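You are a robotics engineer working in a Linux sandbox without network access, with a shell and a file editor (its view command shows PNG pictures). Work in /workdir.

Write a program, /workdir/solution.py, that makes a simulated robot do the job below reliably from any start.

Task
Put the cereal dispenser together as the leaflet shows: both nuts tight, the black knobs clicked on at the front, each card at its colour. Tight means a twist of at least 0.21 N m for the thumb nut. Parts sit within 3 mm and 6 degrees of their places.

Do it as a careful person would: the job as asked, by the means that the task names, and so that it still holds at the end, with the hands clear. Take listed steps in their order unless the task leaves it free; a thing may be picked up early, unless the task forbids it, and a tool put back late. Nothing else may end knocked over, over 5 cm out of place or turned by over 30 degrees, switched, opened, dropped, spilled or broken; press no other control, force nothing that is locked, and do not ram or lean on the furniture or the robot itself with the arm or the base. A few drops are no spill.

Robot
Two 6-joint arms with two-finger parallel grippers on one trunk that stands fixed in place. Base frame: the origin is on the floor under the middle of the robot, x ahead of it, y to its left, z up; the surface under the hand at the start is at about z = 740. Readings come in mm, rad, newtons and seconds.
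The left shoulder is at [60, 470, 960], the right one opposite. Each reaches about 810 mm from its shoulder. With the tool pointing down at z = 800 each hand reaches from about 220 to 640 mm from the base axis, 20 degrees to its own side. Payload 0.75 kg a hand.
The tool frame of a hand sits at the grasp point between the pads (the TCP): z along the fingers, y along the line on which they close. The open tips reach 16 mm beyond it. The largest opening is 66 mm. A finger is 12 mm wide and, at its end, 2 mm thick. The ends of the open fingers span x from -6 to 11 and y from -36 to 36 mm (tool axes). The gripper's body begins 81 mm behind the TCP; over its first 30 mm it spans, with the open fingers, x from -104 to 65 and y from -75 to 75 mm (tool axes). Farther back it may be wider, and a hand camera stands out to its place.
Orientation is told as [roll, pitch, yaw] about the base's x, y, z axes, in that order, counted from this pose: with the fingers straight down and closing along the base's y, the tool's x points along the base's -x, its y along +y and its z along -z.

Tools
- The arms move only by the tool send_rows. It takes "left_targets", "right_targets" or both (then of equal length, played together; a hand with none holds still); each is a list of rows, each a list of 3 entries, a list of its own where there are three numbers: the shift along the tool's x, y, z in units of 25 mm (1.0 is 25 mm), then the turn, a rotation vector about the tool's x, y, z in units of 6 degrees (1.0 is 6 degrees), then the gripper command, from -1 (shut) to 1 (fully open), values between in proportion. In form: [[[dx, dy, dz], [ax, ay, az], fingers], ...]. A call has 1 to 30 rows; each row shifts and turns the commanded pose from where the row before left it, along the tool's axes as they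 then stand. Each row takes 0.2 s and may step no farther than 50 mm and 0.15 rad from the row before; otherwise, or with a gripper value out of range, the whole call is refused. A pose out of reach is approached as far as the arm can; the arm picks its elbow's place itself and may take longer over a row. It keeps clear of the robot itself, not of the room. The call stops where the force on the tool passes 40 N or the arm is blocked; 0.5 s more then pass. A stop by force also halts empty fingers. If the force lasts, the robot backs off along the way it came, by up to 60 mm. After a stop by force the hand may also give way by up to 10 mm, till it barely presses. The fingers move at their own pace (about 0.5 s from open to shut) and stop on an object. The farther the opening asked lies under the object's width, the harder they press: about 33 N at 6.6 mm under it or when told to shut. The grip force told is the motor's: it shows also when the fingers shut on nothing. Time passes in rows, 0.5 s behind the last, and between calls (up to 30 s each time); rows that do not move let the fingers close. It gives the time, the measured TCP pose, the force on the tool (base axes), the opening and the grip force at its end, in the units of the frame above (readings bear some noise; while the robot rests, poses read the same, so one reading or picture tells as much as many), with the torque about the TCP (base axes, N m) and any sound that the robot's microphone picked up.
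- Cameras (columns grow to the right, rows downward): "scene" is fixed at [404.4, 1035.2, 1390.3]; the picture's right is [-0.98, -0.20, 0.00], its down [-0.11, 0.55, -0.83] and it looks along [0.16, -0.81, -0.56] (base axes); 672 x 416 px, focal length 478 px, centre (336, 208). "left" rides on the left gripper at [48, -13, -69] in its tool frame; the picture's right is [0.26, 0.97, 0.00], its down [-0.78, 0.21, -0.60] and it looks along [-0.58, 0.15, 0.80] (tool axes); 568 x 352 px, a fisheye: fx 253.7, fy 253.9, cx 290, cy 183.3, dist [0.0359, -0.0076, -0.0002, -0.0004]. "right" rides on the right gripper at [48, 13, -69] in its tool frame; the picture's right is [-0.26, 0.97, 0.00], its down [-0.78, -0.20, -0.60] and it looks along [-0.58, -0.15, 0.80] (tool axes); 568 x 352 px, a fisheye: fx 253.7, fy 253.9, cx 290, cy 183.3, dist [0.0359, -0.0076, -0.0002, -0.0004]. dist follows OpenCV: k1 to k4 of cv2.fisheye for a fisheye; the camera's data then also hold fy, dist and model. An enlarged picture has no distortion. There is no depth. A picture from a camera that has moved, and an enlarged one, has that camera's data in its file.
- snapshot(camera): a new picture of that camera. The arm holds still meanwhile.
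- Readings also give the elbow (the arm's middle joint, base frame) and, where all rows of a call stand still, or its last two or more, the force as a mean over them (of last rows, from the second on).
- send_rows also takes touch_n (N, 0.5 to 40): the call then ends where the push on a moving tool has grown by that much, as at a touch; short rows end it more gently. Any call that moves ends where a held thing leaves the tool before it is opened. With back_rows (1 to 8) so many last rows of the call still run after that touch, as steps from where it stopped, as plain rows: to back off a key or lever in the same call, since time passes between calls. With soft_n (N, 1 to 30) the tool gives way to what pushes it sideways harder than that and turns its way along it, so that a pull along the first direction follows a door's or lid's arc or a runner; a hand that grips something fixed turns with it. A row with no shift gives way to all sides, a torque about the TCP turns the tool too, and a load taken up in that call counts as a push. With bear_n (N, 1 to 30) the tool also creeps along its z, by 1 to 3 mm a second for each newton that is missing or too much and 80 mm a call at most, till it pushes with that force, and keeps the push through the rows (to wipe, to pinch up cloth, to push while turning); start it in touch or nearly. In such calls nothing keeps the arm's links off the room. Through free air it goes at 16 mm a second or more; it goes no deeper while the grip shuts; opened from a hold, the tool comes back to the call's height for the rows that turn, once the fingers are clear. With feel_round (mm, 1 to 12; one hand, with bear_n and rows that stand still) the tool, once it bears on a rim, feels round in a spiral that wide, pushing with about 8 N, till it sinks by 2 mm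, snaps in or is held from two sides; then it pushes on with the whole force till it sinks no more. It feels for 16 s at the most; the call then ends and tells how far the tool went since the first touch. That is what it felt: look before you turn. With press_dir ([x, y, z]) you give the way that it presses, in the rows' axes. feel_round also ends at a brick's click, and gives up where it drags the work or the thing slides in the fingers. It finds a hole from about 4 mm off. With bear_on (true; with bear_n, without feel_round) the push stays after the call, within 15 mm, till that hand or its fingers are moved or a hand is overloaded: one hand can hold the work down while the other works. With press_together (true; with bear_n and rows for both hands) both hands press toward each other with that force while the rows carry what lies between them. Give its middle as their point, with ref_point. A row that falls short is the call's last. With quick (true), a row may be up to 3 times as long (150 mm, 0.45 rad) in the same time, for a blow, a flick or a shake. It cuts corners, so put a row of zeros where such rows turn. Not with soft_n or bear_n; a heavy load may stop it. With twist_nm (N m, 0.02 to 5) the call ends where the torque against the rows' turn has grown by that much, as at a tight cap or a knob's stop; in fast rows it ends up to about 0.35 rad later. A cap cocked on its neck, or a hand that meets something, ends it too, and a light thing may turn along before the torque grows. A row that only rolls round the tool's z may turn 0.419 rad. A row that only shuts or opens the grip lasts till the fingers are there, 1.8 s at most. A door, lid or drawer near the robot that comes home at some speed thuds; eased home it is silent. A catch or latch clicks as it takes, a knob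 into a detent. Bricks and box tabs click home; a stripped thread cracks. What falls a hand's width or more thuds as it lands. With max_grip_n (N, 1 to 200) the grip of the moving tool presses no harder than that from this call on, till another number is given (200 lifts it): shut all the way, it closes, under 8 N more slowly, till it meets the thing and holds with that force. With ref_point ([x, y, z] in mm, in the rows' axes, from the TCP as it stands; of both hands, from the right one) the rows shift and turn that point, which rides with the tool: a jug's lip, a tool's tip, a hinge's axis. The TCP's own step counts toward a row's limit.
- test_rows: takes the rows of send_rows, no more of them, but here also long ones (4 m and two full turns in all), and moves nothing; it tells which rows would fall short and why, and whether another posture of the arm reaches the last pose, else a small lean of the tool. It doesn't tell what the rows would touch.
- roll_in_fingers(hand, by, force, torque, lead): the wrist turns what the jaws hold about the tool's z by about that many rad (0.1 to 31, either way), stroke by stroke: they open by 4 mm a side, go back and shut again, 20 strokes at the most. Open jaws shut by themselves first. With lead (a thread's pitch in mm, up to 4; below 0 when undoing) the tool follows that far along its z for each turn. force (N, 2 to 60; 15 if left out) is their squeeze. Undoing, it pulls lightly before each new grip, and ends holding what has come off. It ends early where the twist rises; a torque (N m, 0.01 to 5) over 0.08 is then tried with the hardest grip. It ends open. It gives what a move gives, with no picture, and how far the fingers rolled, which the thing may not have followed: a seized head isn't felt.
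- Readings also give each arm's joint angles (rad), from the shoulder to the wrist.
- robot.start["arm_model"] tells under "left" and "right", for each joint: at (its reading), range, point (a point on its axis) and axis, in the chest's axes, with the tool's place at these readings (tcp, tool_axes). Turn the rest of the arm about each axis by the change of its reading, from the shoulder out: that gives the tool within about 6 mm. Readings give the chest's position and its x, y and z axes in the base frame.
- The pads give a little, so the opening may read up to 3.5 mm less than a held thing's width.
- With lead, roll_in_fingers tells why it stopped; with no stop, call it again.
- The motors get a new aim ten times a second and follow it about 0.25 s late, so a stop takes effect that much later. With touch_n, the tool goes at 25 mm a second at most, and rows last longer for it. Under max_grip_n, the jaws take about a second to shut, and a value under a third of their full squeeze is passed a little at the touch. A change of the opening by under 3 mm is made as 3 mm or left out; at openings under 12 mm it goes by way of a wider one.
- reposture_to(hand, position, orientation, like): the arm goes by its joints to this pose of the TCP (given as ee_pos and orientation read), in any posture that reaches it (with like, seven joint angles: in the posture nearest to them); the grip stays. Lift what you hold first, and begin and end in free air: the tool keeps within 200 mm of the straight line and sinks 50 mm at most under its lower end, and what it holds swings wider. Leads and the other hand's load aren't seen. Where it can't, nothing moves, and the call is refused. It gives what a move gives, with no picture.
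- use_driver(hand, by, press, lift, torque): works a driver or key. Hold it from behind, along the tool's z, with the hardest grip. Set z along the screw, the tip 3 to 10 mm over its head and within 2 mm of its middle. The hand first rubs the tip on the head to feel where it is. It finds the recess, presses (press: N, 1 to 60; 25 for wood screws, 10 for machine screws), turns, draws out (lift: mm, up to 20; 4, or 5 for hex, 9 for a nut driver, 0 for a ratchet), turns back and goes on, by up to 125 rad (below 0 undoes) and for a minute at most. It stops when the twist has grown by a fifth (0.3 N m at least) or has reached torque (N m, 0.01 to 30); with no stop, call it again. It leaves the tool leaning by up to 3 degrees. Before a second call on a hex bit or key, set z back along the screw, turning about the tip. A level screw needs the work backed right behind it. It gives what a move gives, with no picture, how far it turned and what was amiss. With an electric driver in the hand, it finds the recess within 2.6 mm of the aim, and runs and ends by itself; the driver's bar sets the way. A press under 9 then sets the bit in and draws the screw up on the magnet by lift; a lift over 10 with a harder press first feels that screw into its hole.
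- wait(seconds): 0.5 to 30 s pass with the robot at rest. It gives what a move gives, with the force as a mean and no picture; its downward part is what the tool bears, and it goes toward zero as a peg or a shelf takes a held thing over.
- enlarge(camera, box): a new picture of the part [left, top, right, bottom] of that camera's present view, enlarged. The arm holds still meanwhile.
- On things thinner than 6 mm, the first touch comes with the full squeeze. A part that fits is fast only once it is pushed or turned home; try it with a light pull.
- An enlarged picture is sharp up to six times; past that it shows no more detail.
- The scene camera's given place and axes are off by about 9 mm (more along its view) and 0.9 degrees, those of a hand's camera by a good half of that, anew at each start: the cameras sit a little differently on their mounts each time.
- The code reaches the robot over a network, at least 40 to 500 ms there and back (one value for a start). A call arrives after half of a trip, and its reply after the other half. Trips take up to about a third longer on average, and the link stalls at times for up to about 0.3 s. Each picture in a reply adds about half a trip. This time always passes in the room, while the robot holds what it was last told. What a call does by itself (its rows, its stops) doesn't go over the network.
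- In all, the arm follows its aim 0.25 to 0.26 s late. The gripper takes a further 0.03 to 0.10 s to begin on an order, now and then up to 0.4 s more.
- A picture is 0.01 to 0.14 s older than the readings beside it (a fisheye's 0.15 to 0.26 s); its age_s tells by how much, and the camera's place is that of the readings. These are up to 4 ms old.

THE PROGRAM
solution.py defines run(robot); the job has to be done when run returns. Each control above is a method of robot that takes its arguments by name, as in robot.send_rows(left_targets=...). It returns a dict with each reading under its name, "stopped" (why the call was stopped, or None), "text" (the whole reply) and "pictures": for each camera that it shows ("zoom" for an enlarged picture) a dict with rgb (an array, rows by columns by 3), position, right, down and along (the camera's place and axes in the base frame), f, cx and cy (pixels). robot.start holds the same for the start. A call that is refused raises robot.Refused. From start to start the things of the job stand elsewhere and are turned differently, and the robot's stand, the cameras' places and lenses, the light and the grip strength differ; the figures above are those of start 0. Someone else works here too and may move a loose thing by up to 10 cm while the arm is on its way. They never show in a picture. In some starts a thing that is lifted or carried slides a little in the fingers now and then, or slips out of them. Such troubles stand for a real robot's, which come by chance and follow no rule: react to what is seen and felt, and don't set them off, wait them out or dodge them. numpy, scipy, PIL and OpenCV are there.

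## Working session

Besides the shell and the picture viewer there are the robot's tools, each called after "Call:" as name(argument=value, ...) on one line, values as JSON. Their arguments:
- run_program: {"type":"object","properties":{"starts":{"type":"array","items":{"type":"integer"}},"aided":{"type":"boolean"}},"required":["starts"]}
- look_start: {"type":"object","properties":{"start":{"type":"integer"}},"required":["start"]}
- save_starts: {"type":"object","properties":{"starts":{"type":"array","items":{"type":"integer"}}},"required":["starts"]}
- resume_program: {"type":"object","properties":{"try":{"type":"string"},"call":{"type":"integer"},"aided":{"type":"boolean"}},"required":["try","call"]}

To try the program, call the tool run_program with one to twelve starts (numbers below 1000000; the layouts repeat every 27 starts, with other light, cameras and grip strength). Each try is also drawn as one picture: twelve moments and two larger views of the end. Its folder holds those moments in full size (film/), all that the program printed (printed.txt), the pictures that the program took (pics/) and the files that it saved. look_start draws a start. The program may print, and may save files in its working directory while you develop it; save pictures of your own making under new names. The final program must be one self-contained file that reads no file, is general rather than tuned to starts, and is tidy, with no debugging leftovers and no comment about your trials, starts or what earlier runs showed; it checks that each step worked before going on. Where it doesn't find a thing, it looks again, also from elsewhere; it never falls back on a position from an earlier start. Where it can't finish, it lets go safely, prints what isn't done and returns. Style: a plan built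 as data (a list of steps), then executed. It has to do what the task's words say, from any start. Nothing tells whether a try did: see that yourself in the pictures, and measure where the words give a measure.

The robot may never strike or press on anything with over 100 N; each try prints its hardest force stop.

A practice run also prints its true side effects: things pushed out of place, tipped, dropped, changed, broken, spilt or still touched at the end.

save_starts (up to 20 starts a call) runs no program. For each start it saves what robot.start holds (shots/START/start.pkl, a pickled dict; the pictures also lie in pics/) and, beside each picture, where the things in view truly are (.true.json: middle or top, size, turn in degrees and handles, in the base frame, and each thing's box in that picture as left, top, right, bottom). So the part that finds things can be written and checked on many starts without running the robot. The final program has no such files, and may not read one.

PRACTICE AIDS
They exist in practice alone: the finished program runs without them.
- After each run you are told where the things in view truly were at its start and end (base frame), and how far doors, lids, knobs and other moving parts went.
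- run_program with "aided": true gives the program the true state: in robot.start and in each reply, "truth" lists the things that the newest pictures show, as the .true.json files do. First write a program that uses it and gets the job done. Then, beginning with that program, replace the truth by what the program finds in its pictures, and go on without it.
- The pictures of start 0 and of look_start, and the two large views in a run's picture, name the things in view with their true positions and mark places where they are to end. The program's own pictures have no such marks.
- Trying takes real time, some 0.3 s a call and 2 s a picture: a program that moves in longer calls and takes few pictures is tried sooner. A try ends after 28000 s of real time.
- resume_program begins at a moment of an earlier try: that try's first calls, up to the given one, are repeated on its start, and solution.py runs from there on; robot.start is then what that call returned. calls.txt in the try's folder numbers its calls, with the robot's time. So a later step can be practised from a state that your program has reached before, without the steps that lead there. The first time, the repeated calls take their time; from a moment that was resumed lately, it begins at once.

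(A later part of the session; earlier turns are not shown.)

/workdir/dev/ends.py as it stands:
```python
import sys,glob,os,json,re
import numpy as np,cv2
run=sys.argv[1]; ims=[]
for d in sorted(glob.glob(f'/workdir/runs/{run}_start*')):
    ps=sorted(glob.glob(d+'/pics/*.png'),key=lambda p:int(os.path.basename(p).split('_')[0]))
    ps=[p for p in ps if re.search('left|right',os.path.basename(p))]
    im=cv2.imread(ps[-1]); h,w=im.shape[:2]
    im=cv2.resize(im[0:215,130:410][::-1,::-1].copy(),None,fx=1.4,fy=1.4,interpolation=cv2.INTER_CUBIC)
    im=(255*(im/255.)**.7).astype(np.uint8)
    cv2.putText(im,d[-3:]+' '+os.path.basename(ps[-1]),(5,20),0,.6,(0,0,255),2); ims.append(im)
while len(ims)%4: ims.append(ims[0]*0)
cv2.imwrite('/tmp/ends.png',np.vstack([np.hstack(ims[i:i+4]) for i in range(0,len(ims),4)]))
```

Call:
run_program(starts=[132,133,134,135,136,137,138,139,140,141,142,143])

```text
start 132: the program ran to its end; ended at 1586 s after 1114 calls; force stops 0; side effects: none; picture: runs/063_start132/film.png
truly, at the start (base frame, mm): cereal stand middle [524.0, -80.0, 806.0], turned -89.0 degrees; crumb pan middle [318.0, -71.0, 749.0], turned 89.0 degrees; bridge board middle [405.0, -90.0, 746.0], turned -91.0 degrees; cereal chute middle [648.0, 294.0, 782.0], turned -178.0 degrees; paddle wheel middle [364.0, 159.0, 760.0], turned -110.0 degrees; cereal hopper middle [501.0, 231.0, 789.0], turned 28.0 degrees; hopper lid middle [541.0, 416.0, 756.0], turned -66.0 degrees; cereal chute middle [547.0, -304.0, 782.0], turned 96.0 degrees; paddle wheel middle [423.0, -297.0, 760.0], turned -99.0 degrees; cereal hopper middle [688.0, -234.0, 789.0], turned 163.0 degrees; hopper lid middle [601.0, -478.0, 756.0], turned 73.0 degrees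; name card middle [368.0, -495.0, 766.0], turned -89.0 degrees; name card middle [416.0, -494.0, 766.0], turned -89.0 degrees; thumb nut middle [308.0, 90.0, 747.0], turned -78.0 degrees; wheel knob middle [533.0, 109.0, 751.0], turned 4.0 degrees; thumb nut middle [334.0, -213.0, 747.0], turned -115.0 degrees
truly, at the end (base frame, mm): cereal stand middle [418.0, -6.0, 806.0], turned -86.0 degrees; crumb pan middle [438.0, -4.0, 756.0], turned 95.0 degrees; bridge board middle [438.0, -5.0, 851.0], turned -86.0 degrees; cereal chute middle [434.0, 53.0, 875.0], turned 94.0 degrees; paddle wheel middle [426.0, 52.0, 888.0], turned -85.0 degrees; cereal hopper middle [435.0, 52.0, 958.0], turned 5.0 degrees; hopper lid middle [436.0, 52.0, 1016.0], turned -85.0 degrees; cereal chute middle [443.0, -62.0, 875.0], turned 94.0 degrees; paddle wheel middle [435.0, -63.0, 888.0], turned -85.0 degrees; cereal hopper middle [443.0, -62.0, 958.0], turned -175.0 degrees; hopper lid middle [444.0, -61.0, 1016.0], turned 95.0 degrees; name card middle [359.0, 48.0, 769.0], turned -85.0 degrees; name card middle [368.0, -68.0, 769.0], turned -86.0 degrees; thumb nut middle [428.0, 120.0, 864.0], turned -15.0 degrees; wheel knob middle [397.0, -66.0, 888.0], turned 95.0 degrees; thumb nut middle [447.0, -129.0, 864.0], turned -84.0 degrees
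A thumb nut is tight with 0.33 N m.
A thumb nut is tight with 0.29 N m.
first chute in the bridge: the chute has been moved
The cereal dispenser is put together.

start 133: the program ran to its end; ended at 1577 s after 988 calls; force stops 0; side effects: none; picture: runs/063_start133/film.png
truly, at the start (base frame, mm): cereal stand middle [476.0, -27.0, 806.0], turned -92.0 degrees; crumb pan middle [274.0, -30.0, 749.0], turned -92.0 degrees; bridge board middle [355.0, -7.0, 746.0], turned -89.0 degrees; cereal chute middle [286.0, 343.0, 782.0], turned -27.0 degrees; paddle wheel middle [343.0, 236.0, 760.0], turned -84.0 degrees; cereal hopper middle [545.0, 289.0, 789.0], turned -7.0 degrees; hopper lid middle [514.0, 459.0, 756.0], turned 169.0 degrees; cereal chute middle [356.0, -324.0, 782.0], turned -89.0 degrees; paddle wheel middle [420.0, -225.0, 760.0], turned -105.0 degrees; cereal hopper middle [650.0, -185.0, 789.0], turned 121.0 degrees; hopper lid middle [586.0, -399.0, 756.0], turned -137.0 degrees; name card middle [273.0, -410.0, 766.0], turned -93.0 degrees; name card middle [321.0, -413.0, 766.0], turned -93.0 degrees; thumb nut middle [283.0, 122.0, 747.0], turned -111.0 degrees; wheel knob middle [522.0, 180.0, 751.0], turned -54.0 degrees; thumb nut middle [255.0, -161.0, 747.0], turned -88.0 degrees
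truly, at the end (base frame, mm): cereal stand middle [436.0, -7.0, 806.0], turned -88.0 degrees; crumb pan middle [456.0, -6.0, 756.0], turned -88.0 degrees; bridge board middle [457.0, -7.0, 851.0], turned -88.0 degrees; cereal chute middle [455.0, 50.0, 875.0], turned -88.0 degrees; paddle wheel middle [447.0, 50.0, 888.0], turned -88.0 degrees; cereal hopper middle [456.0, 50.0, 958.0], turned 2.0 degrees; hopper lid middle [456.0, 49.0, 1016.0], turned -178.0 degrees; cereal chute middle [459.0, -65.0, 875.0], turned -89.0 degrees; paddle wheel middle [451.0, -66.0, 888.0], turned -89.0 degrees; cereal hopper middle [459.0, -65.0, 958.0], turned -179.0 degrees; hopper lid middle [460.0, -64.0, 1016.0], turned -89.0 degrees; name card middle [381.0, 50.0, 769.0], turned -88.0 degrees; name card middle [384.0, -67.0, 769.0], turned -88.0 degrees; thumb nut middle [453.0, 119.0, 864.0], turned -110.0 degrees; wheel knob middle [413.0, -67.0, 888.0], turned 91.0 degrees; thumb nut middle [460.0, -131.0, 864.0], turned -111.0 degrees
telling the cards' colours: the right arm stopped: a row fell short
A thumb nut is tight with 0.28 N m.
A thumb nut is tight with 0.33 N m.
second hopper on its chute: the hopper has been moved
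The cereal dispenser is put together.

start 134: the program ran to its end; ended at 2100 s after 1140 calls; force stops 1, the hardest at 40 N; side effects: none; picture: runs/063_start134/film.png
truly, at the start (base frame, mm): cereal stand middle [566.0, -74.0, 806.0], turned 89.0 degrees; crumb pan middle [316.0, -54.0, 749.0], turned -99.0 degrees; bridge board middle [441.0, -48.0, 746.0], turned -93.0 degrees; cereal chute middle [482.0, 151.0, 782.0], turned -87.0 degrees; paddle wheel middle [376.0, 166.0, 760.0], turned -108.0 degrees; cereal hopper middle [593.0, 175.0, 789.0], turned 169.0 degrees; hopper lid middle [504.0, 359.0, 756.0], turned -168.0 degrees; cereal chute middle [318.0, -414.0, 782.0], turned -73.0 degrees; paddle wheel middle [347.0, -277.0, 760.0], turned -88.0 degrees; cereal hopper middle [650.0, -340.0, 789.0], turned 132.0 degrees; hopper lid middle [662.0, -506.0, 756.0], turned -36.0 degrees; name card middle [411.0, -455.0, 766.0], turned -90.0 degrees; name card middle [459.0, -455.0, 766.0], turned -90.0 degrees; thumb nut middle [302.0, 94.0, 747.0], turned -81.0 degrees; wheel knob middle [498.0, 253.0, 751.0], turned -55.0 degrees; thumb nut middle [334.0, -212.0, 747.0], turned -112.0 degrees
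truly, at the end (base frame, mm): cereal stand middle [422.0, 2.0, 806.0], turned -86.0 degrees; crumb pan middle [443.0, 2.0, 757.0], turned -87.0 degrees; bridge board middle [442.0, 3.0, 851.0], turned -86.0 degrees; cereal chute middle [438.0, 61.0, 875.0], turned -86.0 degrees; paddle wheel middle [430.0, 61.0, 888.0], turned -86.0 degrees; cereal hopper middle [439.0, 62.0, 958.0], turned -177.0 degrees; hopper lid middle [438.0, 62.0, 1016.0], turned 93.0 degrees; cereal chute middle [446.0, -55.0, 875.0], turned -86.0 degrees; paddle wheel middle [437.0, -56.0, 888.0], turned -86.0 degrees; cereal hopper middle [446.0, -55.0, 958.0], turned -175.0 degrees; hopper lid middle [446.0, -55.0, 1016.0], turned 5.0 degrees; name card middle [364.0, 55.0, 769.0], turned -86.0 degrees; name card middle [372.0, -60.0, 769.0], turned -86.0 degrees; thumb nut middle [433.0, 128.0, 864.0], turned -65.0 degrees; wheel knob middle [400.0, -58.0, 888.0], turned -86.0 degrees; thumb nut middle [450.0, -122.0, 864.0], turned -109.0 degrees
A thumb nut is tight with 0.31 N m.
A thumb nut is tight with 0.39 N m.
The cereal dispenser is put together.

start 135: the program ran to its end; ended at 2017 s after 1310 calls; force stops 0; side effects: none; picture: runs/063_start135/film.png
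truly, at the start (base frame, mm): cereal stand middle [657.0, 136.0, 806.0], turned 164.0 degrees; crumb pan middle [319.0, 144.0, 749.0], turned -85.0 degrees; bridge board middle [441.0, 114.0, 746.0], turned -94.0 degrees; cereal chute middle [493.0, 314.0, 782.0], turned -77.0 degrees; paddle wheel middle [368.0, 357.0, 760.0], turned -81.0 degrees; cereal hopper middle [617.0, 316.0, 789.0], turned -171.0 degrees; hopper lid middle [597.0, 456.0, 756.0], turned 24.0 degrees; cereal chute middle [480.0, -99.0, 782.0], turned -95.0 degrees; paddle wheel middle [333.0, -96.0, 760.0], turned -52.0 degrees; cereal hopper middle [594.0, -62.0, 789.0], turned 121.0 degrees; hopper lid middle [742.0, -230.0, 756.0], turned 96.0 degrees; name card middle [390.0, -282.0, 766.0], turned -95.0 degrees; name card middle [438.0, -286.0, 766.0], turned -95.0 degrees; thumb nut middle [382.0, 292.0, 747.0], turned -89.0 degrees; wheel knob middle [480.0, 453.0, 751.0], turned 130.0 degrees; thumb nut middle [309.0, -15.0, 747.0], turned -59.0 degrees
truly, at the end (base frame, mm): cereal stand middle [429.0, 1.0, 806.0], turned -88.0 degrees; crumb pan middle [449.0, 2.0, 756.0], turned -88.0 degrees; bridge board middle [450.0, 1.0, 851.0], turned 92.0 degrees; cereal chute middle [447.0, 60.0, 875.0], turned -88.0 degrees; paddle wheel middle [439.0, 59.0, 888.0], turned -87.0 degrees; cereal hopper middle [447.0, 60.0, 958.0], turned -177.0 degrees; hopper lid middle [447.0, 60.0, 1016.0], turned 3.0 degrees; cereal chute middle [453.0, -57.0, 875.0], turned -88.0 degrees; paddle wheel middle [444.0, -58.0, 888.0], turned -88.0 degrees; cereal hopper middle [453.0, -57.0, 958.0], turned -88.0 degrees; hopper lid middle [454.0, -56.0, 1016.0], turned 92.0 degrees; name card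 middle [374.0, 57.0, 769.0], turned -88.0 degrees; name card middle [378.0, -59.0, 769.0], turned -88.0 degrees; thumb nut middle [445.0, 127.0, 864.0], turned -94.0 degrees; wheel knob middle [406.0, -59.0, 888.0], turned 92.0 degrees; thumb nut middle [454.0, -123.0, 864.0], turned -93.0 degrees
stand within reach: the bridge has been moved
A thumb nut is tight with 0.32 N m.
A thumb nut is tight with 0.37 N m.
The cereal dispenser is put together.

start 136: the program ran to its end; ended at 1504 s after 1060 calls; force stops 0; side effects: none; picture: runs/063_start136/film.png
truly, at the start (base frame, mm): cereal stand middle [535.0, -70.0, 806.0], turned -90.0 degrees; crumb pan middle [315.0, -88.0, 749.0], turned -87.0 degrees; bridge board middle [402.0, -104.0, 746.0], turned -88.0 degrees; cereal chute middle [596.0, 130.0, 782.0], turned -129.0 degrees; paddle wheel middle [330.0, 158.0, 760.0], turned -59.0 degrees; cereal hopper middle [681.0, -62.0, 789.0], turned 23.0 degrees; hopper lid middle [584.0, 302.0, 756.0], turned 178.0 degrees; cereal chute middle [317.0, -362.0, 782.0], turned -164.0 degrees; paddle wheel middle [380.0, -285.0, 760.0], turned -90.0 degrees; cereal hopper middle [713.0, -240.0, 789.0], turned -66.0 degrees; hopper lid middle [616.0, -441.0, 756.0], turned 59.0 degrees; name card middle [461.0, -515.0, 766.0], turned -84.0 degrees; name card middle [508.0, -510.0, 766.0], turned -84.0 degrees; thumb nut middle [310.0, 70.0, 747.0], turned -59.0 degrees; wheel knob middle [448.0, 188.0, 751.0], turned 15.0 degrees; thumb nut middle [292.0, -241.0, 747.0], turned -90.0 degrees
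truly, at the end (base frame, mm): cereal stand middle [415.0, -7.0, 806.0], turned -86.0 degrees; crumb pan middle [435.0, -6.0, 756.0], turned -86.0 degrees; bridge board middle [436.0, -7.0, 851.0], turned -86.0 degrees; cereal chute middle [432.0, 51.0, 875.0], turned -86.0 degrees; paddle wheel middle [424.0, 50.0, 888.0], turned -86.0 degrees; cereal hopper middle [440.0, -64.0, 958.0], turned 95.0 degrees; hopper lid middle [433.0, 52.0, 1016.0], turned -176.0 degrees; cereal chute middle [440.0, -64.0, 875.0], turned 95.0 degrees; paddle wheel middle [432.0, -66.0, 888.0], turned -85.0 degrees; cereal hopper middle [433.0, 52.0, 958.0], turned 4.0 degrees; hopper lid middle [441.0, -64.0, 1016.0], turned 95.0 degrees; name card middle [357.0, 47.0, 769.0], turned -86.0 degrees; name card middle [365.0, -69.0, 769.0], turned -86.0 degrees; thumb nut middle [426.0, 119.0, 864.0], turned 28.0 degrees; wheel knob middle [394.0, -69.0, 888.0], turned -85.0 degrees; thumb nut middle [444.0, -131.0, 864.0], turned -91.0 degrees
A thumb nut is tight with 0.31 N m.
A thumb nut is tight with 0.34 N m.
The cereal dispenser is put together.

start 137: the program ran to its end; ended at 1780 s after 1147 calls; force stops 0; side effects: none; picture: runs/063_start137/film.png
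truly, at the start (base frame, mm): cereal stand middle [473.0, -111.0, 806.0], turned -91.0 degrees; crumb pan middle [266.0, -140.0, 749.0], turned -97.0 degrees; bridge board middle [361.0, -120.0, 746.0], turned -90.0 degrees; cereal chute middle [625.0, -101.0, 782.0], turned 92.0 degrees; paddle wheel middle [311.0, 129.0, 760.0], turned -91.0 degrees; cereal hopper middle [503.0, 147.0, 789.0], turned -31.0 degrees; hopper lid middle [394.0, 380.0, 756.0], turned 67.0 degrees; cereal chute middle [483.0, -318.0, 782.0], turned 59.0 degrees; paddle wheel middle [317.0, -355.0, 760.0], turned -98.0 degrees; cereal hopper middle [620.0, -346.0, 789.0], turned 38.0 degrees; hopper lid middle [545.0, -496.0, 756.0], turned -167.0 degrees; name card middle [312.0, -493.0, 766.0], turned -94.0 degrees; name card middle [360.0, -497.0, 766.0], turned -94.0 degrees; thumb nut middle [258.0, 38.0, 747.0], turned -87.0 degrees; wheel knob middle [398.0, 135.0, 751.0], turned -6.0 degrees; thumb nut middle [287.0, -279.0, 747.0], turned 13.0 degrees
truly, at the end (base frame, mm): cereal stand middle [429.0, -8.0, 806.0], turned -89.0 degrees; crumb pan middle [448.0, -7.0, 756.0], turned -89.0 degrees; bridge board middle [450.0, -7.0, 851.0], turned -89.0 degrees; cereal chute middle [449.0, 50.0, 875.0], turned 91.0 degrees; paddle wheel middle [441.0, 50.0, 888.0], turned -88.0 degrees; cereal hopper middle [449.0, 50.0, 958.0], turned -89.0 degrees; hopper lid middle [449.0, 49.0, 1016.0], turned 91.0 degrees; cereal chute middle [452.0, -65.0, 875.0], turned 91.0 degrees; paddle wheel middle [443.0, -65.0, 888.0], turned -89.0 degrees; cereal hopper middle [452.0, -65.0, 958.0], turned 91.0 degrees; hopper lid middle [453.0, -64.0, 1016.0], turned -179.0 degrees;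 name card middle [373.0, 48.0, 769.0], turned -89.0 degrees; name card middle [377.0, -68.0, 769.0], turned -89.0 degrees; thumb nut middle [446.0, 117.0, 864.0], turned -66.0 degrees; wheel knob middle [406.0, -66.0, 888.0], turned -89.0 degrees; thumb nut middle [452.0, -133.0, 864.0], turned -4.0 degrees
bridge on the posts: the bridge has been moved
A thumb nut is tight with 0.29 N m.
A thumb nut is tight with 0.34 N m.
The cereal dispenser is put together.

start 138: the program ran to its end; ended at 1861 s after 1187 calls; force stops 0; side effects: none; picture: runs/063_start138/film.png
truly, at the start (base frame, mm): cereal stand middle [621.0, -138.0, 806.0], turned 176.0 degrees; crumb pan middle [313.0, -86.0, 749.0], turned -84.0 degrees; bridge board middle [410.0, -100.0, 746.0], turned -95.0 degrees; cereal chute middle [336.0, 237.0, 782.0], turned 100.0 degrees; paddle wheel middle [397.0, 130.0, 760.0], turned -118.0 degrees; cereal hopper middle [529.0, 137.0, 789.0], turned -120.0 degrees; hopper lid middle [484.0, 384.0, 756.0], turned -15.0 degrees; cereal chute middle [519.0, -270.0, 782.0], turned 49.0 degrees; paddle wheel middle [384.0, -329.0, 760.0], turned -95.0 degrees; cereal hopper middle [690.0, -310.0, 789.0], turned -73.0 degrees; hopper lid middle [592.0, -519.0, 756.0], turned 136.0 degrees; name card middle [344.0, -462.0, 766.0], turned -64.0 degrees; name card middle [387.0, -441.0, 766.0], turned -64.0 degrees; thumb nut middle [324.0, 53.0, 747.0], turned -95.0 degrees; wheel knob middle [460.0, 241.0, 751.0], turned -132.0 degrees; thumb nut middle [306.0, -260.0, 747.0], turned 66.0 degrees
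truly, at the end (base frame, mm): cereal stand middle [419.0, -1.0, 806.0], turned -91.0 degrees; crumb pan middle [439.0, -2.0, 756.0], turned -91.0 degrees; bridge board middle [440.0, -1.0, 851.0], turned -91.0 degrees; cereal chute middle [442.0, 56.0, 875.0], turned 89.0 degrees; paddle wheel middle [433.0, 57.0, 888.0], turned -91.0 degrees; cereal hopper middle [441.0, 57.0, 958.0], turned 179.0 degrees; hopper lid middle [441.0, 57.0, 1016.0], turned -1.0 degrees; cereal chute middle [439.0, -59.0, 875.0], turned 89.0 degrees; paddle wheel middle [432.0, -59.0, 888.0], turned -91.0 degrees; cereal hopper middle [440.0, -59.0, 958.0], turned -1.0 degrees; hopper lid middle [440.0, -60.0, 1016.0], turned 179.0 degrees; name card middle [367.0, 57.0, 769.0], turned -91.0 degrees; name card middle [364.0, -59.0, 769.0], turned -92.0 degrees; thumb nut middle [442.0, 123.0, 864.0], turned 23.0 degrees; wheel knob middle [394.0, -58.0, 888.0], turned 89.0 degrees; thumb nut middle [437.0, -127.0, 864.0], turned 56.0 degrees
A thumb nut is tight with 0.35 N m.
A thumb nut is tight with 0.33 N m.
The cereal dispenser is put together.

start 139: the program ran to its end; ended at 1895 s after 1310 calls; force stops 1, the hardest at 40 N; side effects: none; picture: runs/063_start139/film.png
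truly, at the start (base frame, mm): cereal stand middle [574.0, -85.0, 806.0], turned 1.0 degrees; crumb pan middle [280.0, -130.0, 749.0], turned -90.0 degrees; bridge board middle [368.0, -138.0, 746.0], turned -84.0 degrees; cereal chute middle [450.0, 75.0, 782.0], turned 126.0 degrees; paddle wheel middle [325.0, 91.0, 760.0], turned -85.0 degrees; cereal hopper middle [579.0, 57.0, 789.0], turned -90.0 degrees; hopper lid middle [546.0, 227.0, 756.0], turned 75.0 degrees; cereal chute middle [356.0, -628.0, 782.0], turned 34.0 degrees; paddle wheel middle [331.0, -338.0, 760.0], turned -98.0 degrees; cereal hopper middle [531.0, -363.0, 789.0], turned -147.0 degrees; hopper lid middle [570.0, -574.0, 756.0], turned -167.0 degrees; name card middle [295.0, -485.0, 766.0], turned -75.0 degrees; name card middle [341.0, -473.0, 766.0], turned -75.0 degrees; thumb nut middle [282.0, 157.0, 747.0], turned -113.0 degrees; wheel knob middle [386.0, 174.0, 751.0], turned -70.0 degrees; thumb nut middle [244.0, -273.0, 747.0], turned -104.0 degrees
truly, at the end (base frame, mm): cereal stand middle [432.0, -3.0, 806.0], turned -87.0 degrees; crumb pan middle [452.0, -3.0, 756.0], turned -87.0 degrees; bridge board middle [453.0, -1.0, 851.0], turned -88.0 degrees; cereal chute middle [450.0, 57.0, 875.0], turned 92.0 degrees; paddle wheel middle [442.0, 57.0, 888.0], turned -89.0 degrees; cereal hopper middle [450.0, 57.0, 958.0], turned -88.0 degrees; hopper lid middle [451.0, 58.0, 1016.0], turned 92.0 degrees; cereal chute middle [456.0, -59.0, 875.0], turned -88.0 degrees; paddle wheel middle [448.0, -60.0, 888.0], turned -88.0 degrees; cereal hopper middle [456.0, -59.0, 958.0], turned -88.0 degrees; hopper lid middle [456.0, -58.0, 1016.0], turned -178.0 degrees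; name card middle [376.0, 53.0, 769.0], turned -88.0 degrees; name card middle [380.0, -63.0, 769.0], turned -88.0 degrees; thumb nut middle [446.0, 123.0, 864.0], turned -113.0 degrees; wheel knob middle [410.0, -61.0, 888.0], turned -88.0 degrees; thumb nut middle [457.0, -127.0, 864.0], turned -124.0 degrees
second thumb nut on its stud: the nut has been moved
A thumb nut is tight with 0.38 N m.
A thumb nut is tight with 0.35 N m.
second chute in the bridge: the right arm stopped: stopped in row 7 (right hand): the held thing left the tool; the commanded pose is now the measured one
The cereal dispenser is put together.

start 140: the program ran to its end; ended at 2232 s after 1308 calls; force stops 0; side effects: none; picture: runs/063_start140/film.png
truly, at the start (base frame, mm): cereal stand middle [567.0, -26.0, 806.0], turned 24.0 degrees; crumb pan middle [255.0, -65.0, 749.0], turned -91.0 degrees; bridge board middle [350.0, -53.0, 746.0], turned -85.0 degrees; cereal chute middle [324.0, 300.0, 782.0], turned 169.0 degrees; paddle wheel middle [347.0, 145.0, 760.0], turned -88.0 degrees; cereal hopper middle [526.0, 172.0, 789.0], turned -71.0 degrees; hopper lid middle [506.0, 399.0, 756.0], turned -41.0 degrees; cereal chute middle [327.0, -309.0, 782.0], turned 107.0 degrees; paddle wheel middle [330.0, -235.0, 760.0], turned -90.0 degrees; cereal hopper middle [544.0, -229.0, 789.0], turned -113.0 degrees; hopper lid middle [597.0, -387.0, 756.0], turned -146.0 degrees; name card middle [414.0, -407.0, 766.0], turned -106.0 degrees; name card middle [460.0, -421.0, 766.0], turned -106.0 degrees; thumb nut middle [259.0, 112.0, 747.0], turned -81.0 degrees; wheel knob middle [427.0, 231.0, 751.0], turned -80.0 degrees; thumb nut middle [247.0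, -285.0, 747.0], turned 89.0 degrees
truly, at the end (base frame, mm): cereal stand middle [419.0, 9.0, 806.0], turned -88.0 degrees; crumb pan middle [440.0, 10.0, 756.0], turned -88.0 degrees; bridge board middle [440.0, 11.0, 851.0], turned 92.0 degrees; cereal chute middle [438.0, 68.0, 875.0], turned -88.0 degrees; paddle wheel middle [429.0, 68.0, 888.0], turned -87.0 degrees; cereal hopper middle [438.0, 68.0, 958.0], turned 2.0 degrees; hopper lid middle [437.0, 67.0, 1016.0], turned 2.0 degrees; cereal chute middle [442.0, -47.0, 875.0], turned 92.0 degrees; paddle wheel middle [434.0, -47.0, 888.0], turned -88.0 degrees; cereal hopper middle [443.0, -47.0, 958.0], turned -88.0 degrees; hopper lid middle [443.0, -47.0, 1016.0], turned -88.0 degrees; name card middle [363.0, 66.0, 769.0], turned -88.0 degrees; name card middle [368.0, -50.0, 769.0], turned -88.0 degrees; thumb nut middle [435.0, 135.0, 864.0], turned -50.0 degrees; wheel knob middle [397.0, -49.0, 888.0], turned 92.0 degrees; thumb nut middle [444.0, -115.0, 864.0], turned 176.0 degrees
A thumb nut is tight with 0.34 N m.
A thumb nut is tight with 0.39 N m.
first knob clicked on: the left arm stopped: stopped in row 5 (left hand): the held thing left the tool; the commanded pose is now the measured one
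The cereal dispenser is put together.

start 141: the program ran to its end; ended at 1724 s after 1141 calls; force stops 1, the hardest at 40 N; side effects: none; picture: runs/063_start141/film.png
truly, at the start (base frame, mm): cereal stand middle [595.0, -125.0, 806.0], turned -28.0 degrees; crumb pan middle [280.0, -107.0, 749.0], turned -90.0 degrees; bridge board middle [371.0, -132.0, 746.0], turned -97.0 degrees; cereal chute middle [302.0, 232.0, 782.0], turned -179.0 degrees; paddle wheel middle [347.0, 114.0, 760.0], turned -98.0 degrees; cereal hopper middle [581.0, 89.0, 789.0], turned 108.0 degrees; hopper lid middle [557.0, 270.0, 756.0], turned -110.0 degrees; cereal chute middle [441.0, -329.0, 782.0], turned -105.0 degrees; paddle wheel middle [318.0, -351.0, 760.0], turned -106.0 degrees; cereal hopper middle [609.0, -371.0, 789.0], turned -82.0 degrees; hopper lid middle [566.0, -542.0, 756.0], turned 97.0 degrees; name card middle [312.0, -477.0, 766.0], turned -86.0 degrees; name card middle [360.0, -473.0, 766.0], turned -86.0 degrees; thumb nut middle [253.0, 85.0, 747.0], turned 97.0 degrees; wheel knob middle [458.0, 103.0, 751.0], turned -65.0 degrees; thumb nut middle [288.0, -265.0, 747.0], turned -82.0 degrees
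truly, at the end (base frame, mm): cereal stand middle [419.0, -1.0, 806.0], turned -89.0 degrees; crumb pan middle [440.0, -2.0, 756.0], turned -89.0 degrees; bridge board middle [439.0, -1.0, 851.0], turned -89.0 degrees; cereal chute middle [438.0, 56.0, 875.0], turned -88.0 degrees; paddle wheel middle [430.0, 56.0, 888.0], turned -88.0 degrees; cereal hopper middle [438.0, 56.0, 958.0], turned 92.0 degrees; hopper lid middle [439.0, 55.0, 1016.0], turned -88.0 degrees; cereal chute middle [441.0, -59.0, 875.0], turned -89.0 degrees; paddle wheel middle [432.0, -59.0, 888.0], turned -89.0 degrees; cereal hopper middle [441.0, -59.0, 958.0], turned -89.0 degrees; hopper lid middle [442.0, -59.0, 1016.0], turned -179.0 degrees; name card middle [363.0, 55.0, 769.0], turned -89.0 degrees; name card middle [367.0, -61.0, 769.0], turned -89.0 degrees; thumb nut middle [436.0, 124.0, 864.0], turned 133.0 degrees; wheel knob middle [394.0, -60.0, 888.0], turned -89.0 degrees; thumb nut middle [442.0, -126.0, 864.0], turned -77.0 degrees
A thumb nut is tight with 0.29 N m.
A thumb nut is tight with 0.30 N m.
The cereal dispenser is put together.

start 142: the program ran to its end; ended at 1886 s after 1204 calls; force stops 1, the hardest at 40 N; side effects: none; picture: runs/063_start142/film.png
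truly, at the start (base frame, mm): cereal stand middle [486.0, 125.0, 806.0], turned -87.0 degrees; crumb pan middle [284.0, 95.0, 749.0], turned -92.0 degrees; bridge board middle [361.0, 80.0, 746.0], turned -90.0 degrees; cereal chute middle [491.0, 362.0, 782.0], turned 146.0 degrees; paddle wheel middle [341.0, 282.0, 760.0], turned -91.0 degrees; cereal hopper middle [637.0, 116.0, 789.0], turned 12.0 degrees; hopper lid middle [578.0, 478.0, 756.0], turned -90.0 degrees; cereal chute middle [462.0, -115.0, 782.0], turned -94.0 degrees; paddle wheel middle [359.0, -117.0, 760.0], turned -88.0 degrees; cereal hopper middle [565.0, -120.0, 789.0], turned -81.0 degrees; hopper lid middle [529.0, -300.0, 756.0], turned -111.0 degrees; name card middle [369.0, -338.0, 766.0], turned -125.0 degrees; name card middle [408.0, -366.0, 766.0], turned -125.0 degrees; thumb nut middle [251.0, 242.0, 747.0], turned -120.0 degrees; wheel knob middle [396.0, 397.0, 751.0], turned 73.0 degrees; thumb nut middle [250.0, -57.0, 747.0], turned -86.0 degrees
truly, at the end (base frame, mm): cereal stand middle [420.0, 7.0, 806.0], turned -93.0 degrees; crumb pan middle [440.0, 7.0, 756.0], turned -92.0 degrees; bridge board middle [439.0, 7.0, 851.0], turned 87.0 degrees; cereal chute middle [442.0, 65.0, 875.0], turned 88.0 degrees; paddle wheel middle [434.0, 65.0, 888.0], turned -92.0 degrees; cereal hopper middle [443.0, 64.0, 958.0], turned -2.0 degrees; hopper lid middle [443.0, 63.0, 1016.0], turned -92.0 degrees; cereal chute middle [437.0, -50.0, 875.0], turned -93.0 degrees; paddle wheel middle [428.0, -50.0, 888.0], turned -93.0 degrees; cereal hopper middle [437.0, -50.0, 958.0], turned -92.0 degrees; hopper lid middle [437.0, -50.0, 1016.0], turned -92.0 degrees; name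 card middle [368.0, 67.0, 769.0], turned -93.0 degrees; name card middle [363.0, -49.0, 769.0], turned -93.0 degrees; wheel knob middle [391.0, -49.0, 888.0], turned -93.0 degrees; thumb nut middle [434.0, -119.0, 864.0], turned -161.0 degrees; wheel knob middle [396.0, 66.0, 888.0], turned -92.0 degrees
stand within reach: the left arm stopped: stopped in row 6 (left hand): the held thing left the tool; the commanded pose is now the measured one
stand within reach: the fingers didn't get down round the stand
A thumb nut is tight with 0.37 N m.
A thumb nut is tight with 0.33 N m.
The cereal dispenser is put together.

start 143: the program ran to its end; ended at 1785 s after 1184 calls; force stops 0; side effects: none; picture: runs/063_start143/film.png
truly, at the start (base frame, mm): cereal stand middle [573.0, -50.0, 806.0], turned -86.0 degrees; crumb pan middle [312.0, -59.0, 749.0], turned -83.0 degrees; bridge board middle [418.0, -104.0, 746.0], turned -96.0 degrees; cereal chute middle [338.0, 222.0, 782.0], turned 165.0 degrees; paddle wheel middle [427.0, 102.0, 760.0], turned -75.0 degrees; cereal hopper middle [569.0, 184.0, 789.0], turned -4.0 degrees; hopper lid middle [485.0, 370.0, 756.0], turned 141.0 degrees; cereal chute middle [542.0, -318.0, 782.0], turned 88.0 degrees; paddle wheel middle [378.0, -297.0, 760.0], turned -102.0 degrees; cereal hopper middle [649.0, -290.0, 789.0], turned 159.0 degrees; hopper lid middle [684.0, -454.0, 756.0], turned 98.0 degrees; name card middle [472.0, -424.0, 766.0], turned -94.0 degrees; name card middle [520.0, -427.0, 766.0], turned -94.0 degrees; thumb nut middle [325.0, 80.0, 747.0], turned -82.0 degrees; wheel knob middle [459.0, 201.0, 751.0], turned 60.0 degrees; thumb nut middle [320.0, -212.0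, 747.0], turned -104.0 degrees
truly, at the end (base frame, mm): cereal stand middle [427.0, 0.0, 806.0], turned -88.0 degrees; crumb pan middle [447.0, 0.0, 756.0], turned -89.0 degrees; bridge board middle [447.0, 1.0, 851.0], turned 92.0 degrees; cereal chute middle [446.0, 59.0, 875.0], turned -88.0 degrees; paddle wheel middle [437.0, 59.0, 888.0], turned -88.0 degrees; cereal hopper middle [446.0, 58.0, 958.0], turned -88.0 degrees; hopper lid middle [446.0, 58.0, 1016.0], turned -178.0 degrees; cereal chute middle [449.0, -57.0, 875.0], turned 92.0 degrees; paddle wheel middle [441.0, -57.0, 888.0], turned -88.0 degrees; cereal hopper middle [449.0, -57.0, 958.0], turned -178.0 degrees; hopper lid middle [449.0, -57.0, 1016.0], turned -178.0 degrees; name card middle [372.0, 56.0, 769.0], turned -88.0 degrees; name card middle [374.0, -60.0, 769.0], turned -89.0 degrees; thumb nut middle [444.0, 126.0, 864.0], turned 38.0 degrees; wheel knob middle [403.0, -58.0, 888.0], turned -88.0 degrees; thumb nut middle [450.0, -124.0, 864.0], turned -120.0 degrees
A thumb nut is tight with 0.30 N m.
A thumb nut is tight with 0.29 N m.
The cereal dispenser is put together.
```

```bash
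cd /workdir && python3 dev/ends.py 063 && python3 dev/cards.py 063
```

```text
(no output)
```

View /tmp/ends.png

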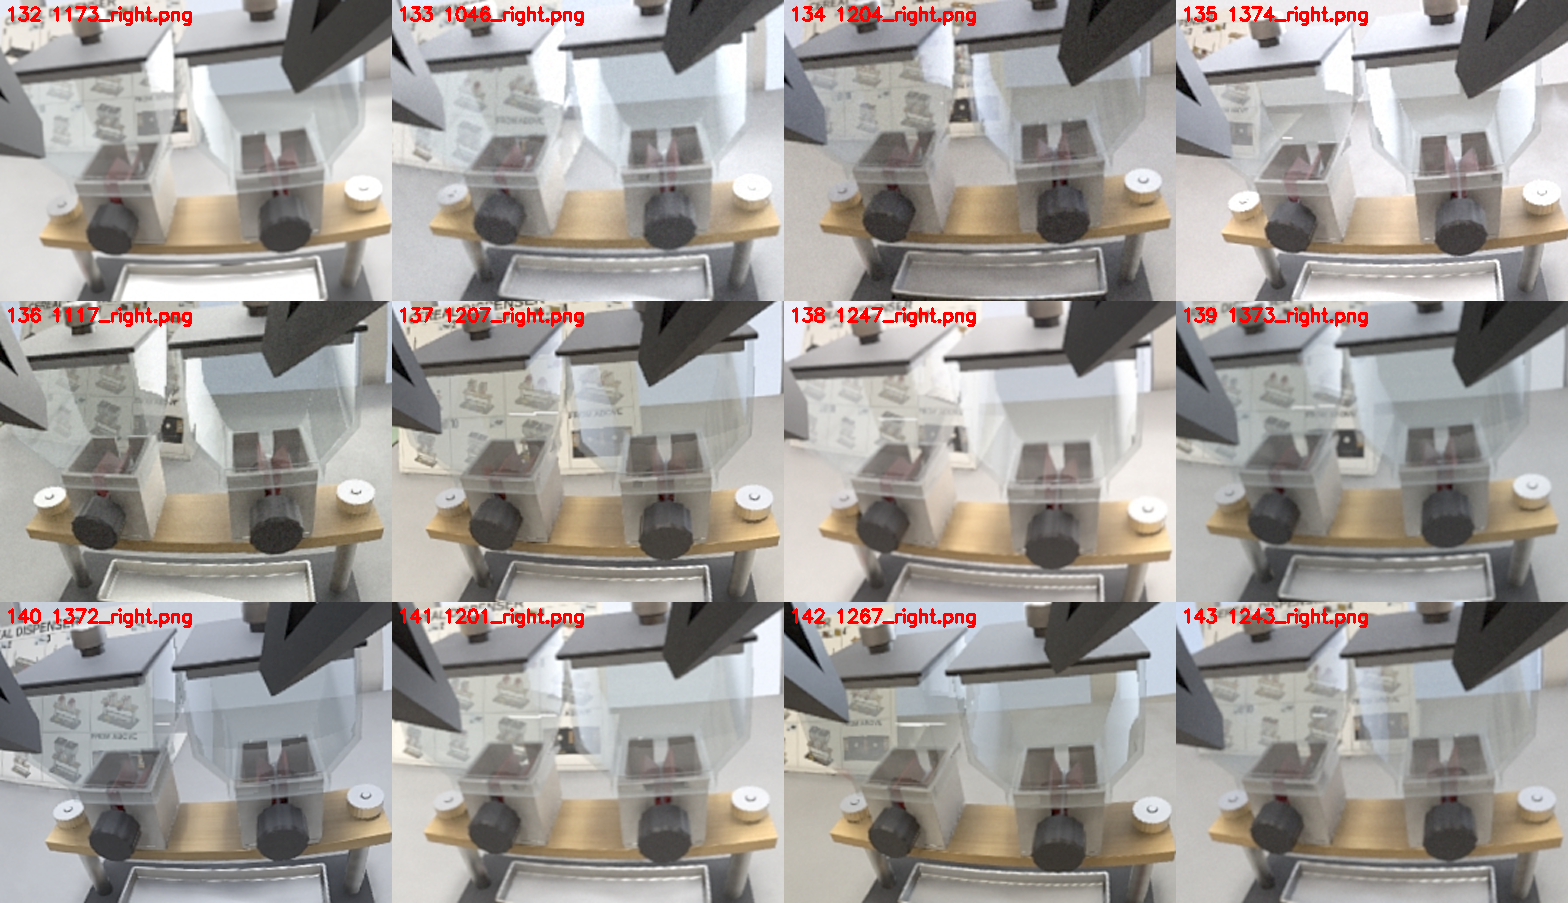

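View /tmp/cards.png

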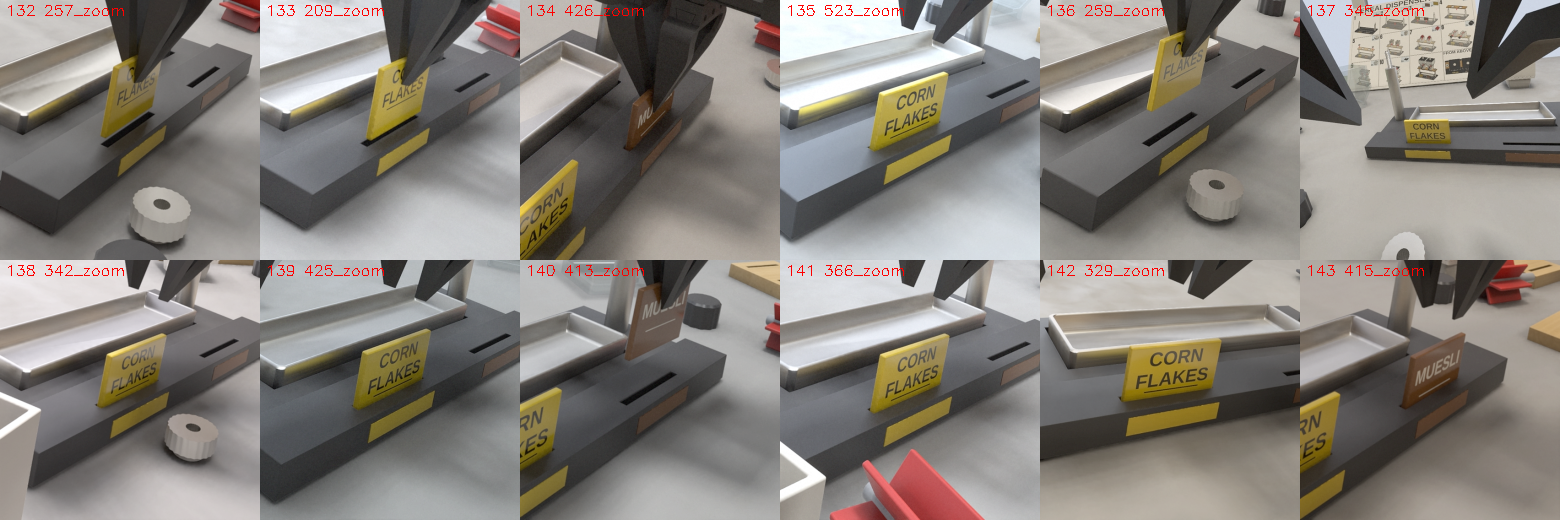

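```bash
cd /workdir && for s in 132 134 136 138 139 141 142; do echo -n "$s: "; grep -E "reposture|wait" runs/063_start$s/calls.txt | awk '{printf "%s(%s) ",$1,substr($4,1,1)}'; echo " / $(wc -l < runs/063_start$s/calls.txt)"; done; cat src/l_nuts.py src/m_knobs.py | grep -v '#dbg'
```

```text
132: 660(w) 661(w)  / 1114
134: 211(r)  / 1140
136:  / 1060
138:  / 1187
139: 550(w) 551(w) 853(w) 854(w) 857(r) 1144(r) 1160(r)  / 1310
141: 295(r)  / 1141
142: 55(w) 57(w) 59(r) 157(r) 186(w) 187(w)  / 1204
# ------------------------------------------------------------------------------------------------
# Screwing a thumb nut down, stroke by stroke, and measuring the twist that it ends with.
# ------------------------------------------------------------------------------------------------

STROKE = 7 * math.pi / 8        # how far the wrist rolls either way from its middle
FREE_RUN = 2 * math.pi * THREAD / PITCH - 1.6       # how far a nut is sure to turn before it meets the bridge
TWIST = 0.28        # N m, beyond the wrist's own friction


def round_nut(nut, yaw):
    """The tool's pose with the nut between the pads."""
    R = nut.parent.T[:3, :3] @ aimed(yaw - yaw_of(nut.parent.T))
    return pose(apply(nut.T, (0, 0, 10)) - R @ CENTRED, R)


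def take_hold(w, arm, nut):
    """With the open fingers round the nut, wind the wrist back, centre it anew and grip."""
    arm.jog(np.zeros(6), learn=False)
    arm.roll(-STROKE - arm.sign * arm.aim[5], 0.41)
    w.loosen(nut.parent, ON_TABLE[0], 0.4 * ON_TABLE[1])
    if max(observe(w, [nut.parent, *w.of(BRIDGE), nut], nut.middle, 45, [arm, None])[0][1:]) < 0.35:
        raise Trouble("the nut was not seen on its stud")
    T = round_nut(nut, yaw_of(arm.T @ pose(R=DOWN)))
    miss = twist_of(inv(T) @ arm.T, CENTRED)
    if norm(miss[:2]) > 1 or abs(miss[2]) > 1.5 or norm(miss[3:5]) > 1.3 * DEG:
        arm.poise(T, CENTRED, 5, tolerance=0.6, tries=4)
        arm.lower(arm.T[2, 3] - T[2, 3])
    if not 24 < arm.grip(0) < 30:
        raise Trouble("the fingers missed the nut")
    arm.lower(0.6)


def stroke(arm, nut, felt):
    """Turn the nut on till the stroke ends, it is tight or the fingers slip. Gives the most twist that it took.

    Near the end it goes in small steps, and the torques felt after them are added to the list."""
    start, twist, biting = arm.T, 0.0, 0
    while (left := STROKE - arm.sign * arm.aim[5]) > 0.05:
        before, step = arm.q[5], min(left, max(0.07, FREE_RUN - nut.turned))
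        stopped = arm.roll(step, 0.3, **({"twist_nm": 0.22} if step > 0.3 else {}))
        turn = min(arm.sign * (arm.q[5] - before), FREE_RUN + 1.6 - nut.turned)
        nut.turned, nut.local = nut.turned + turn, nut.local @ pose((0, 0, -PITCH * turn / 2 / math.pi))
        if step < 0.1:
            felt.append(-arm.torque @ arm.T[:3, 2])
            twist = max(twist, felt[-1] - np.clip(np.median(felt[:9]), 0.05, 0.16))
            biting += twist > 0.1
        if stopped or twist >= TWIST or biting > 9 or norm((arm.T - start)[:2, 3]) > 3.5 or arm.width < 24:
            break
    return twist


def tighten(w, nut):
    """Screw down a nut that sits on its stud. Gives the twist that it was left with."""
    arm = w.nearer(nut.middle)
    poses = [shifted(round_nut(nut, yaw), 30 * UP) for yaw in ALL_ROUND]
    reached = [(q, T) for T in poses if (q := arm.solve(T, SPARE)) is not None]
    if not reached:
        raise Trouble("the nut is out of reach")
    make_room(w, arm, [q for q, _ in reached[::2]])
    T = min(reached, key=lambda way: abs(arm.sign * way[0][5] + 2.4))[1]
    travel(w, arm, T, 44)
    w.loosen(nut.parent, ON_TABLE[0], 0.4 * ON_TABLE[1])
    observe(w, [nut.parent, *w.of(BRIDGE), nut], nut.middle, 70, [arm, None])
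    slide(arm, shifted(round_nut(nut, yaw_of(T @ pose(R=DOWN))), 4 * UP), 50)
    twist, felt = 0.0, []
    for _ in range(12):
        take_hold(w, arm, nut)
        twist = max(twist, stroke(arm, nut, felt))
        arm.grip(44)
        if twist >= TWIST:
            break
    slide(arm, shifted(arm.T, 35 * UP), 70, learn=False)
    w.loosen(nut.parent, 2 * ON_TABLE[0], ON_TABLE[1])
    if twist < TWIST - 0.04:
        raise Trouble("the nut is not tight")
    return twist
# ------------------------------------------------------------------------------------------------
# Clicking a knob on: one hand slips it onto the shaft, the other holds against the shaft's far end.
# ------------------------------------------------------------------------------------------------

STIFFNESS = np.array([160, 600, 450, 150, 200, 60]) * 1e3       # of the joints, in N mm per rad
SHAFT = 81.0


def slip_on(w, arm, seat, cameras):
    """Bring the knob up to spots ever farther round the shaft's end, till it slips on."""
    knob, heard = arm.held, arm.snaps
    for k, spot in enumerate(spots(12, 0.8)):
        if k % 3 == 0:
            line_up(w, arm, seat, cameras, seat.depth + 9)
        T = holding_at(knob, seat, seat.depth + 4, spot)
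        slide(arm, T, 25)
        arm.settle(T, 0.6, knob.local[:3, 3], 3)
        out = push_in(arm, seat, spot, 4)
        if arm.snaps > heard or (out < 6 and check_fit(w, arm, seat, cameras)[2] < 7):
            return
        draw_off(arm, seat)
    raise Trouble("the knob didn't go onto its shaft")


def draw_off(arm, seat):
    slide(arm, holding_at(arm.held, seat, seat.depth + 11, offset(arm.held, seat)[:2]), 40, learn=False)


def backed_off(T, seat, by):
    """The pose of the propping tool that far from the shaft's end, and drawn back along its fingers."""
    return shifted(T, by * unit(seat.inward - T[:3, 2]))


def propping(room, seat):
    """The easiest pose of the tool at which the shut fingers meet the far end of the knob's shaft, or None."""
    arm, end = room.arm, seat.out(SOCKET - SHAFT)[:3, 3]
    corners, ways = np.vstack(jaws_shape(0).hulls), []
    for swing, tilt, roll in itertools.product((14, 18, 23, 30, 40, 55), (90, 80, 70, 60, 45), ALL_ROUND):
        R = aimed(math.atan2(*seat.inward[1::-1]) + arm.sign * (90 + swing) * DEG, tilt * DEG) @ rz(roll)
        first = corners[np.argmin(corners @ R.T @ seat.inward)]
        T = pose(end - R @ first, R)
        cost = first[2] > 15 and strain(arm, [backed_off(T, seat, back) for back in (18, 0, 30)], room, 0)
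        if cost and room.leeway(arm.solve(T), 0) > 35:
            ways.append((cost + 2 * (1 + R[:, 2] @ seat.inward), T))
    return cheapest(ways)[0][1] if ways else None


def clear_behind(w, seat):
    """Set aside what would keep a hand from the far end of the knob's shaft."""
    arm, near = w.nearer(seat.T[:3, 3]), loose_near(w, w.of(STAND)[0], 250)[:5]
    for group in (group for count in range(3) for group in itertools.combinations(near, count)):
        T = propping(Room(w, arm, gone=group, alone=True), seat)
        if T is not None:
            for thing in group:
                empty_hands(w)
                set_aside(w, thing, [circle(apply(T, (0, 0, -100)), 190)[:, :2]])
            return


def prop(w, arm, seat):
    """Set the shut fingers against the far end of the shaft."""
    T = propping(Room(w, arm), seat)
    if T is None:
        raise Trouble("no hand gets behind the wheel")
    local = inv(seat.T) @ T
    arm.grip(0)
    move(arm, route(w, arm, arm.solve(backed_off(seat.T @ local, seat, 30)), 0, 30), 220)
    observe(w, [*w.of(STAND), seat.base], seat.base.middle, 70, [arm, None])
    slide(arm, backed_off(seat.T @ local, seat, 12), 40)
    near = seat.out(-7) @ local
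    if arm.solve(near) is not None:
        slide(arm, near, 30)
        arm.settle(near, 1.0, tries=2)
    slide(arm, seat.T @ local, 25, learn=False)


def press_together(w, pushes):
    """Press with both hands, each its own way, harder and harder till a snap is heard. Tells whether one was."""
    starts, heard = {arm: arm.q for arm in pushes}, sum(arm.snaps for arm in pushes)
    yielding = {arm: arm.slopes(apply(arm.T, PAD))[:3, :6].T @ way / STIFFNESS for arm, way in pushes.items()}

    def slack():
        return {arm: arm.q + arm.lead(arm.q, np.zeros(6)) for arm in pushes}

    def send(aims, count):
        reply = w.robot.send_rows(**{f"{arm.side}_targets": arm.rows(np.linspace(arm.aim, aim, count + 1)[1:], arm.opening)
                                     for arm, aim in aims.items()})
        for arm in pushes:
            arm.read(reply)
            arm.way, arm.goal = np.zeros(6), arm.q
            if reply["stopped"]:
                arm.lose_aim()
        return reply["stopped"]

    aims = slack()
    for _ in range(13):
        aims = {arm: aims[arm] + 3 * yielding[arm] + 0.6 * (starts[arm] - arm.q) * (np.arange(6) > 0) for arm in pushes}
        stopped = send(aims, 2)
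        if stopped or sum(arm.snaps for arm in pushes) > heard:
            break
    send(slack(), 6)
    return sum(arm.snaps for arm in pushes) > heard


def press_home(w, arm, seat):
    """Have the other hand hold against the shaft while the knob is pressed on."""
    helper = w.other(arm)
    prop(w, helper, seat)
    clicked = any(press_together(w, {arm: seat.inward, helper: -seat.inward}) for _ in range(3))
    slide(helper, backed_off(helper.T, seat, 25), 50, learn=False)
    if not clicked:
        raise Trouble("the knob didn't click")


def click_on(w, arm, seat):
    """Click the knob in the hand onto its shaft, and leave the wheel in the middle of its chute."""
    knob, cameras, heard = arm.held, bring_over(w, arm, seat), arm.snaps
    try:
        slip_on(w, arm, seat, cameras)
        if arm.snaps == heard:
            press_home(w, arm, seat)
    except Trouble:
        if arm.snaps == heard:
            draw_off(arm, seat)
            raise
    with contextlib.suppress(Trouble):
        check_fit(w, arm, seat, cameras)
        arm.settle(holding_at(knob, seat, 0), 0.8, knob.local[:3, 3], 2)
    let_go(w, arm, seat)
    confirm(w, arm, knob, cameras)
```

```bash
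cd /workdir && python3 - <<'E'
import glob,os,cv2,numpy as np
rows=[]
for s,n in ((134,211),(141,295),(142,157)):
    d=f'runs/063_start{s}/'
    calls=[l.split() for l in open(d+'calls.txt')]
    shots=[int(c[0]) for c in calls if c[3] in('snapshot','enlarge')]
    ps=[p for p in sorted(glob.glob(d+'pics/*.png'),key=lambda p:int(os.path.basename(p).split('_')[0])) if not os.path.basename(p).startswith('000')]
    print(s,len(shots),len(ps),' '.join(c[3][:2]+':'+str(round(float(c[1])-float(b[1]),1)) for b,c in zip(calls[n-26:n+1],calls[n-25:n+2])))
    k=max(i for i,c in enumerate(shots) if c<n)
    rows.append(np.hstack([cv2.resize(cv2.imread(p),(260,190),interpolation=cv2.INTER_AREA) for p in ps[k-5:k+1]]))
cv2.imwrite('/tmp/a.png',np.vstack(rows))
E
```

```text
134 341 341 se:2.1 se:1.7 se:1.3 se:2.1 en:0.4 en:0.6 se:7.5 se:2.5 sn:0.4 sn:0.6 en:0.6 se:2.2 se:3.9 se:1.3 se:2.5 se:2.5 se:2.5 se:2.0 se:1.5 se:1.3 se:3.5 en:0.4 sn:0.6 se:2.6 re:1.1 se:6.5 se:2.6
141 324 324 en:0.5 se:5.2 en:0.1 en:0.1 en:0.4 se:6.7 se:1.9 en:0.1 en:0.2 se:6.7 se:2.0 sn:0.1 en:0.2 en:0.2 se:1.8 se:1.5 se:1.2 se:1.8 se:1.5 se:1.2 se:1.0 se:2.1 en:0.1 se:2.7 re:0.9 se:5.4 se:6.7
142 350 350 se:1.8 se:1.5 se:1.0 se:1.9 en:0.2 se:5.9 se:2.3 se:5.9 sn:0.2 sn:0.2 en:0.3 se:1.9 se:1.5 se:3.8 se:1.1 se:2.1 se:2.4 se:2.0 se:1.3 se:1.1 se:3.3 en:0.2 sn:0.2 se:2.3 re:0.9 se:6.5 se:5.6
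```

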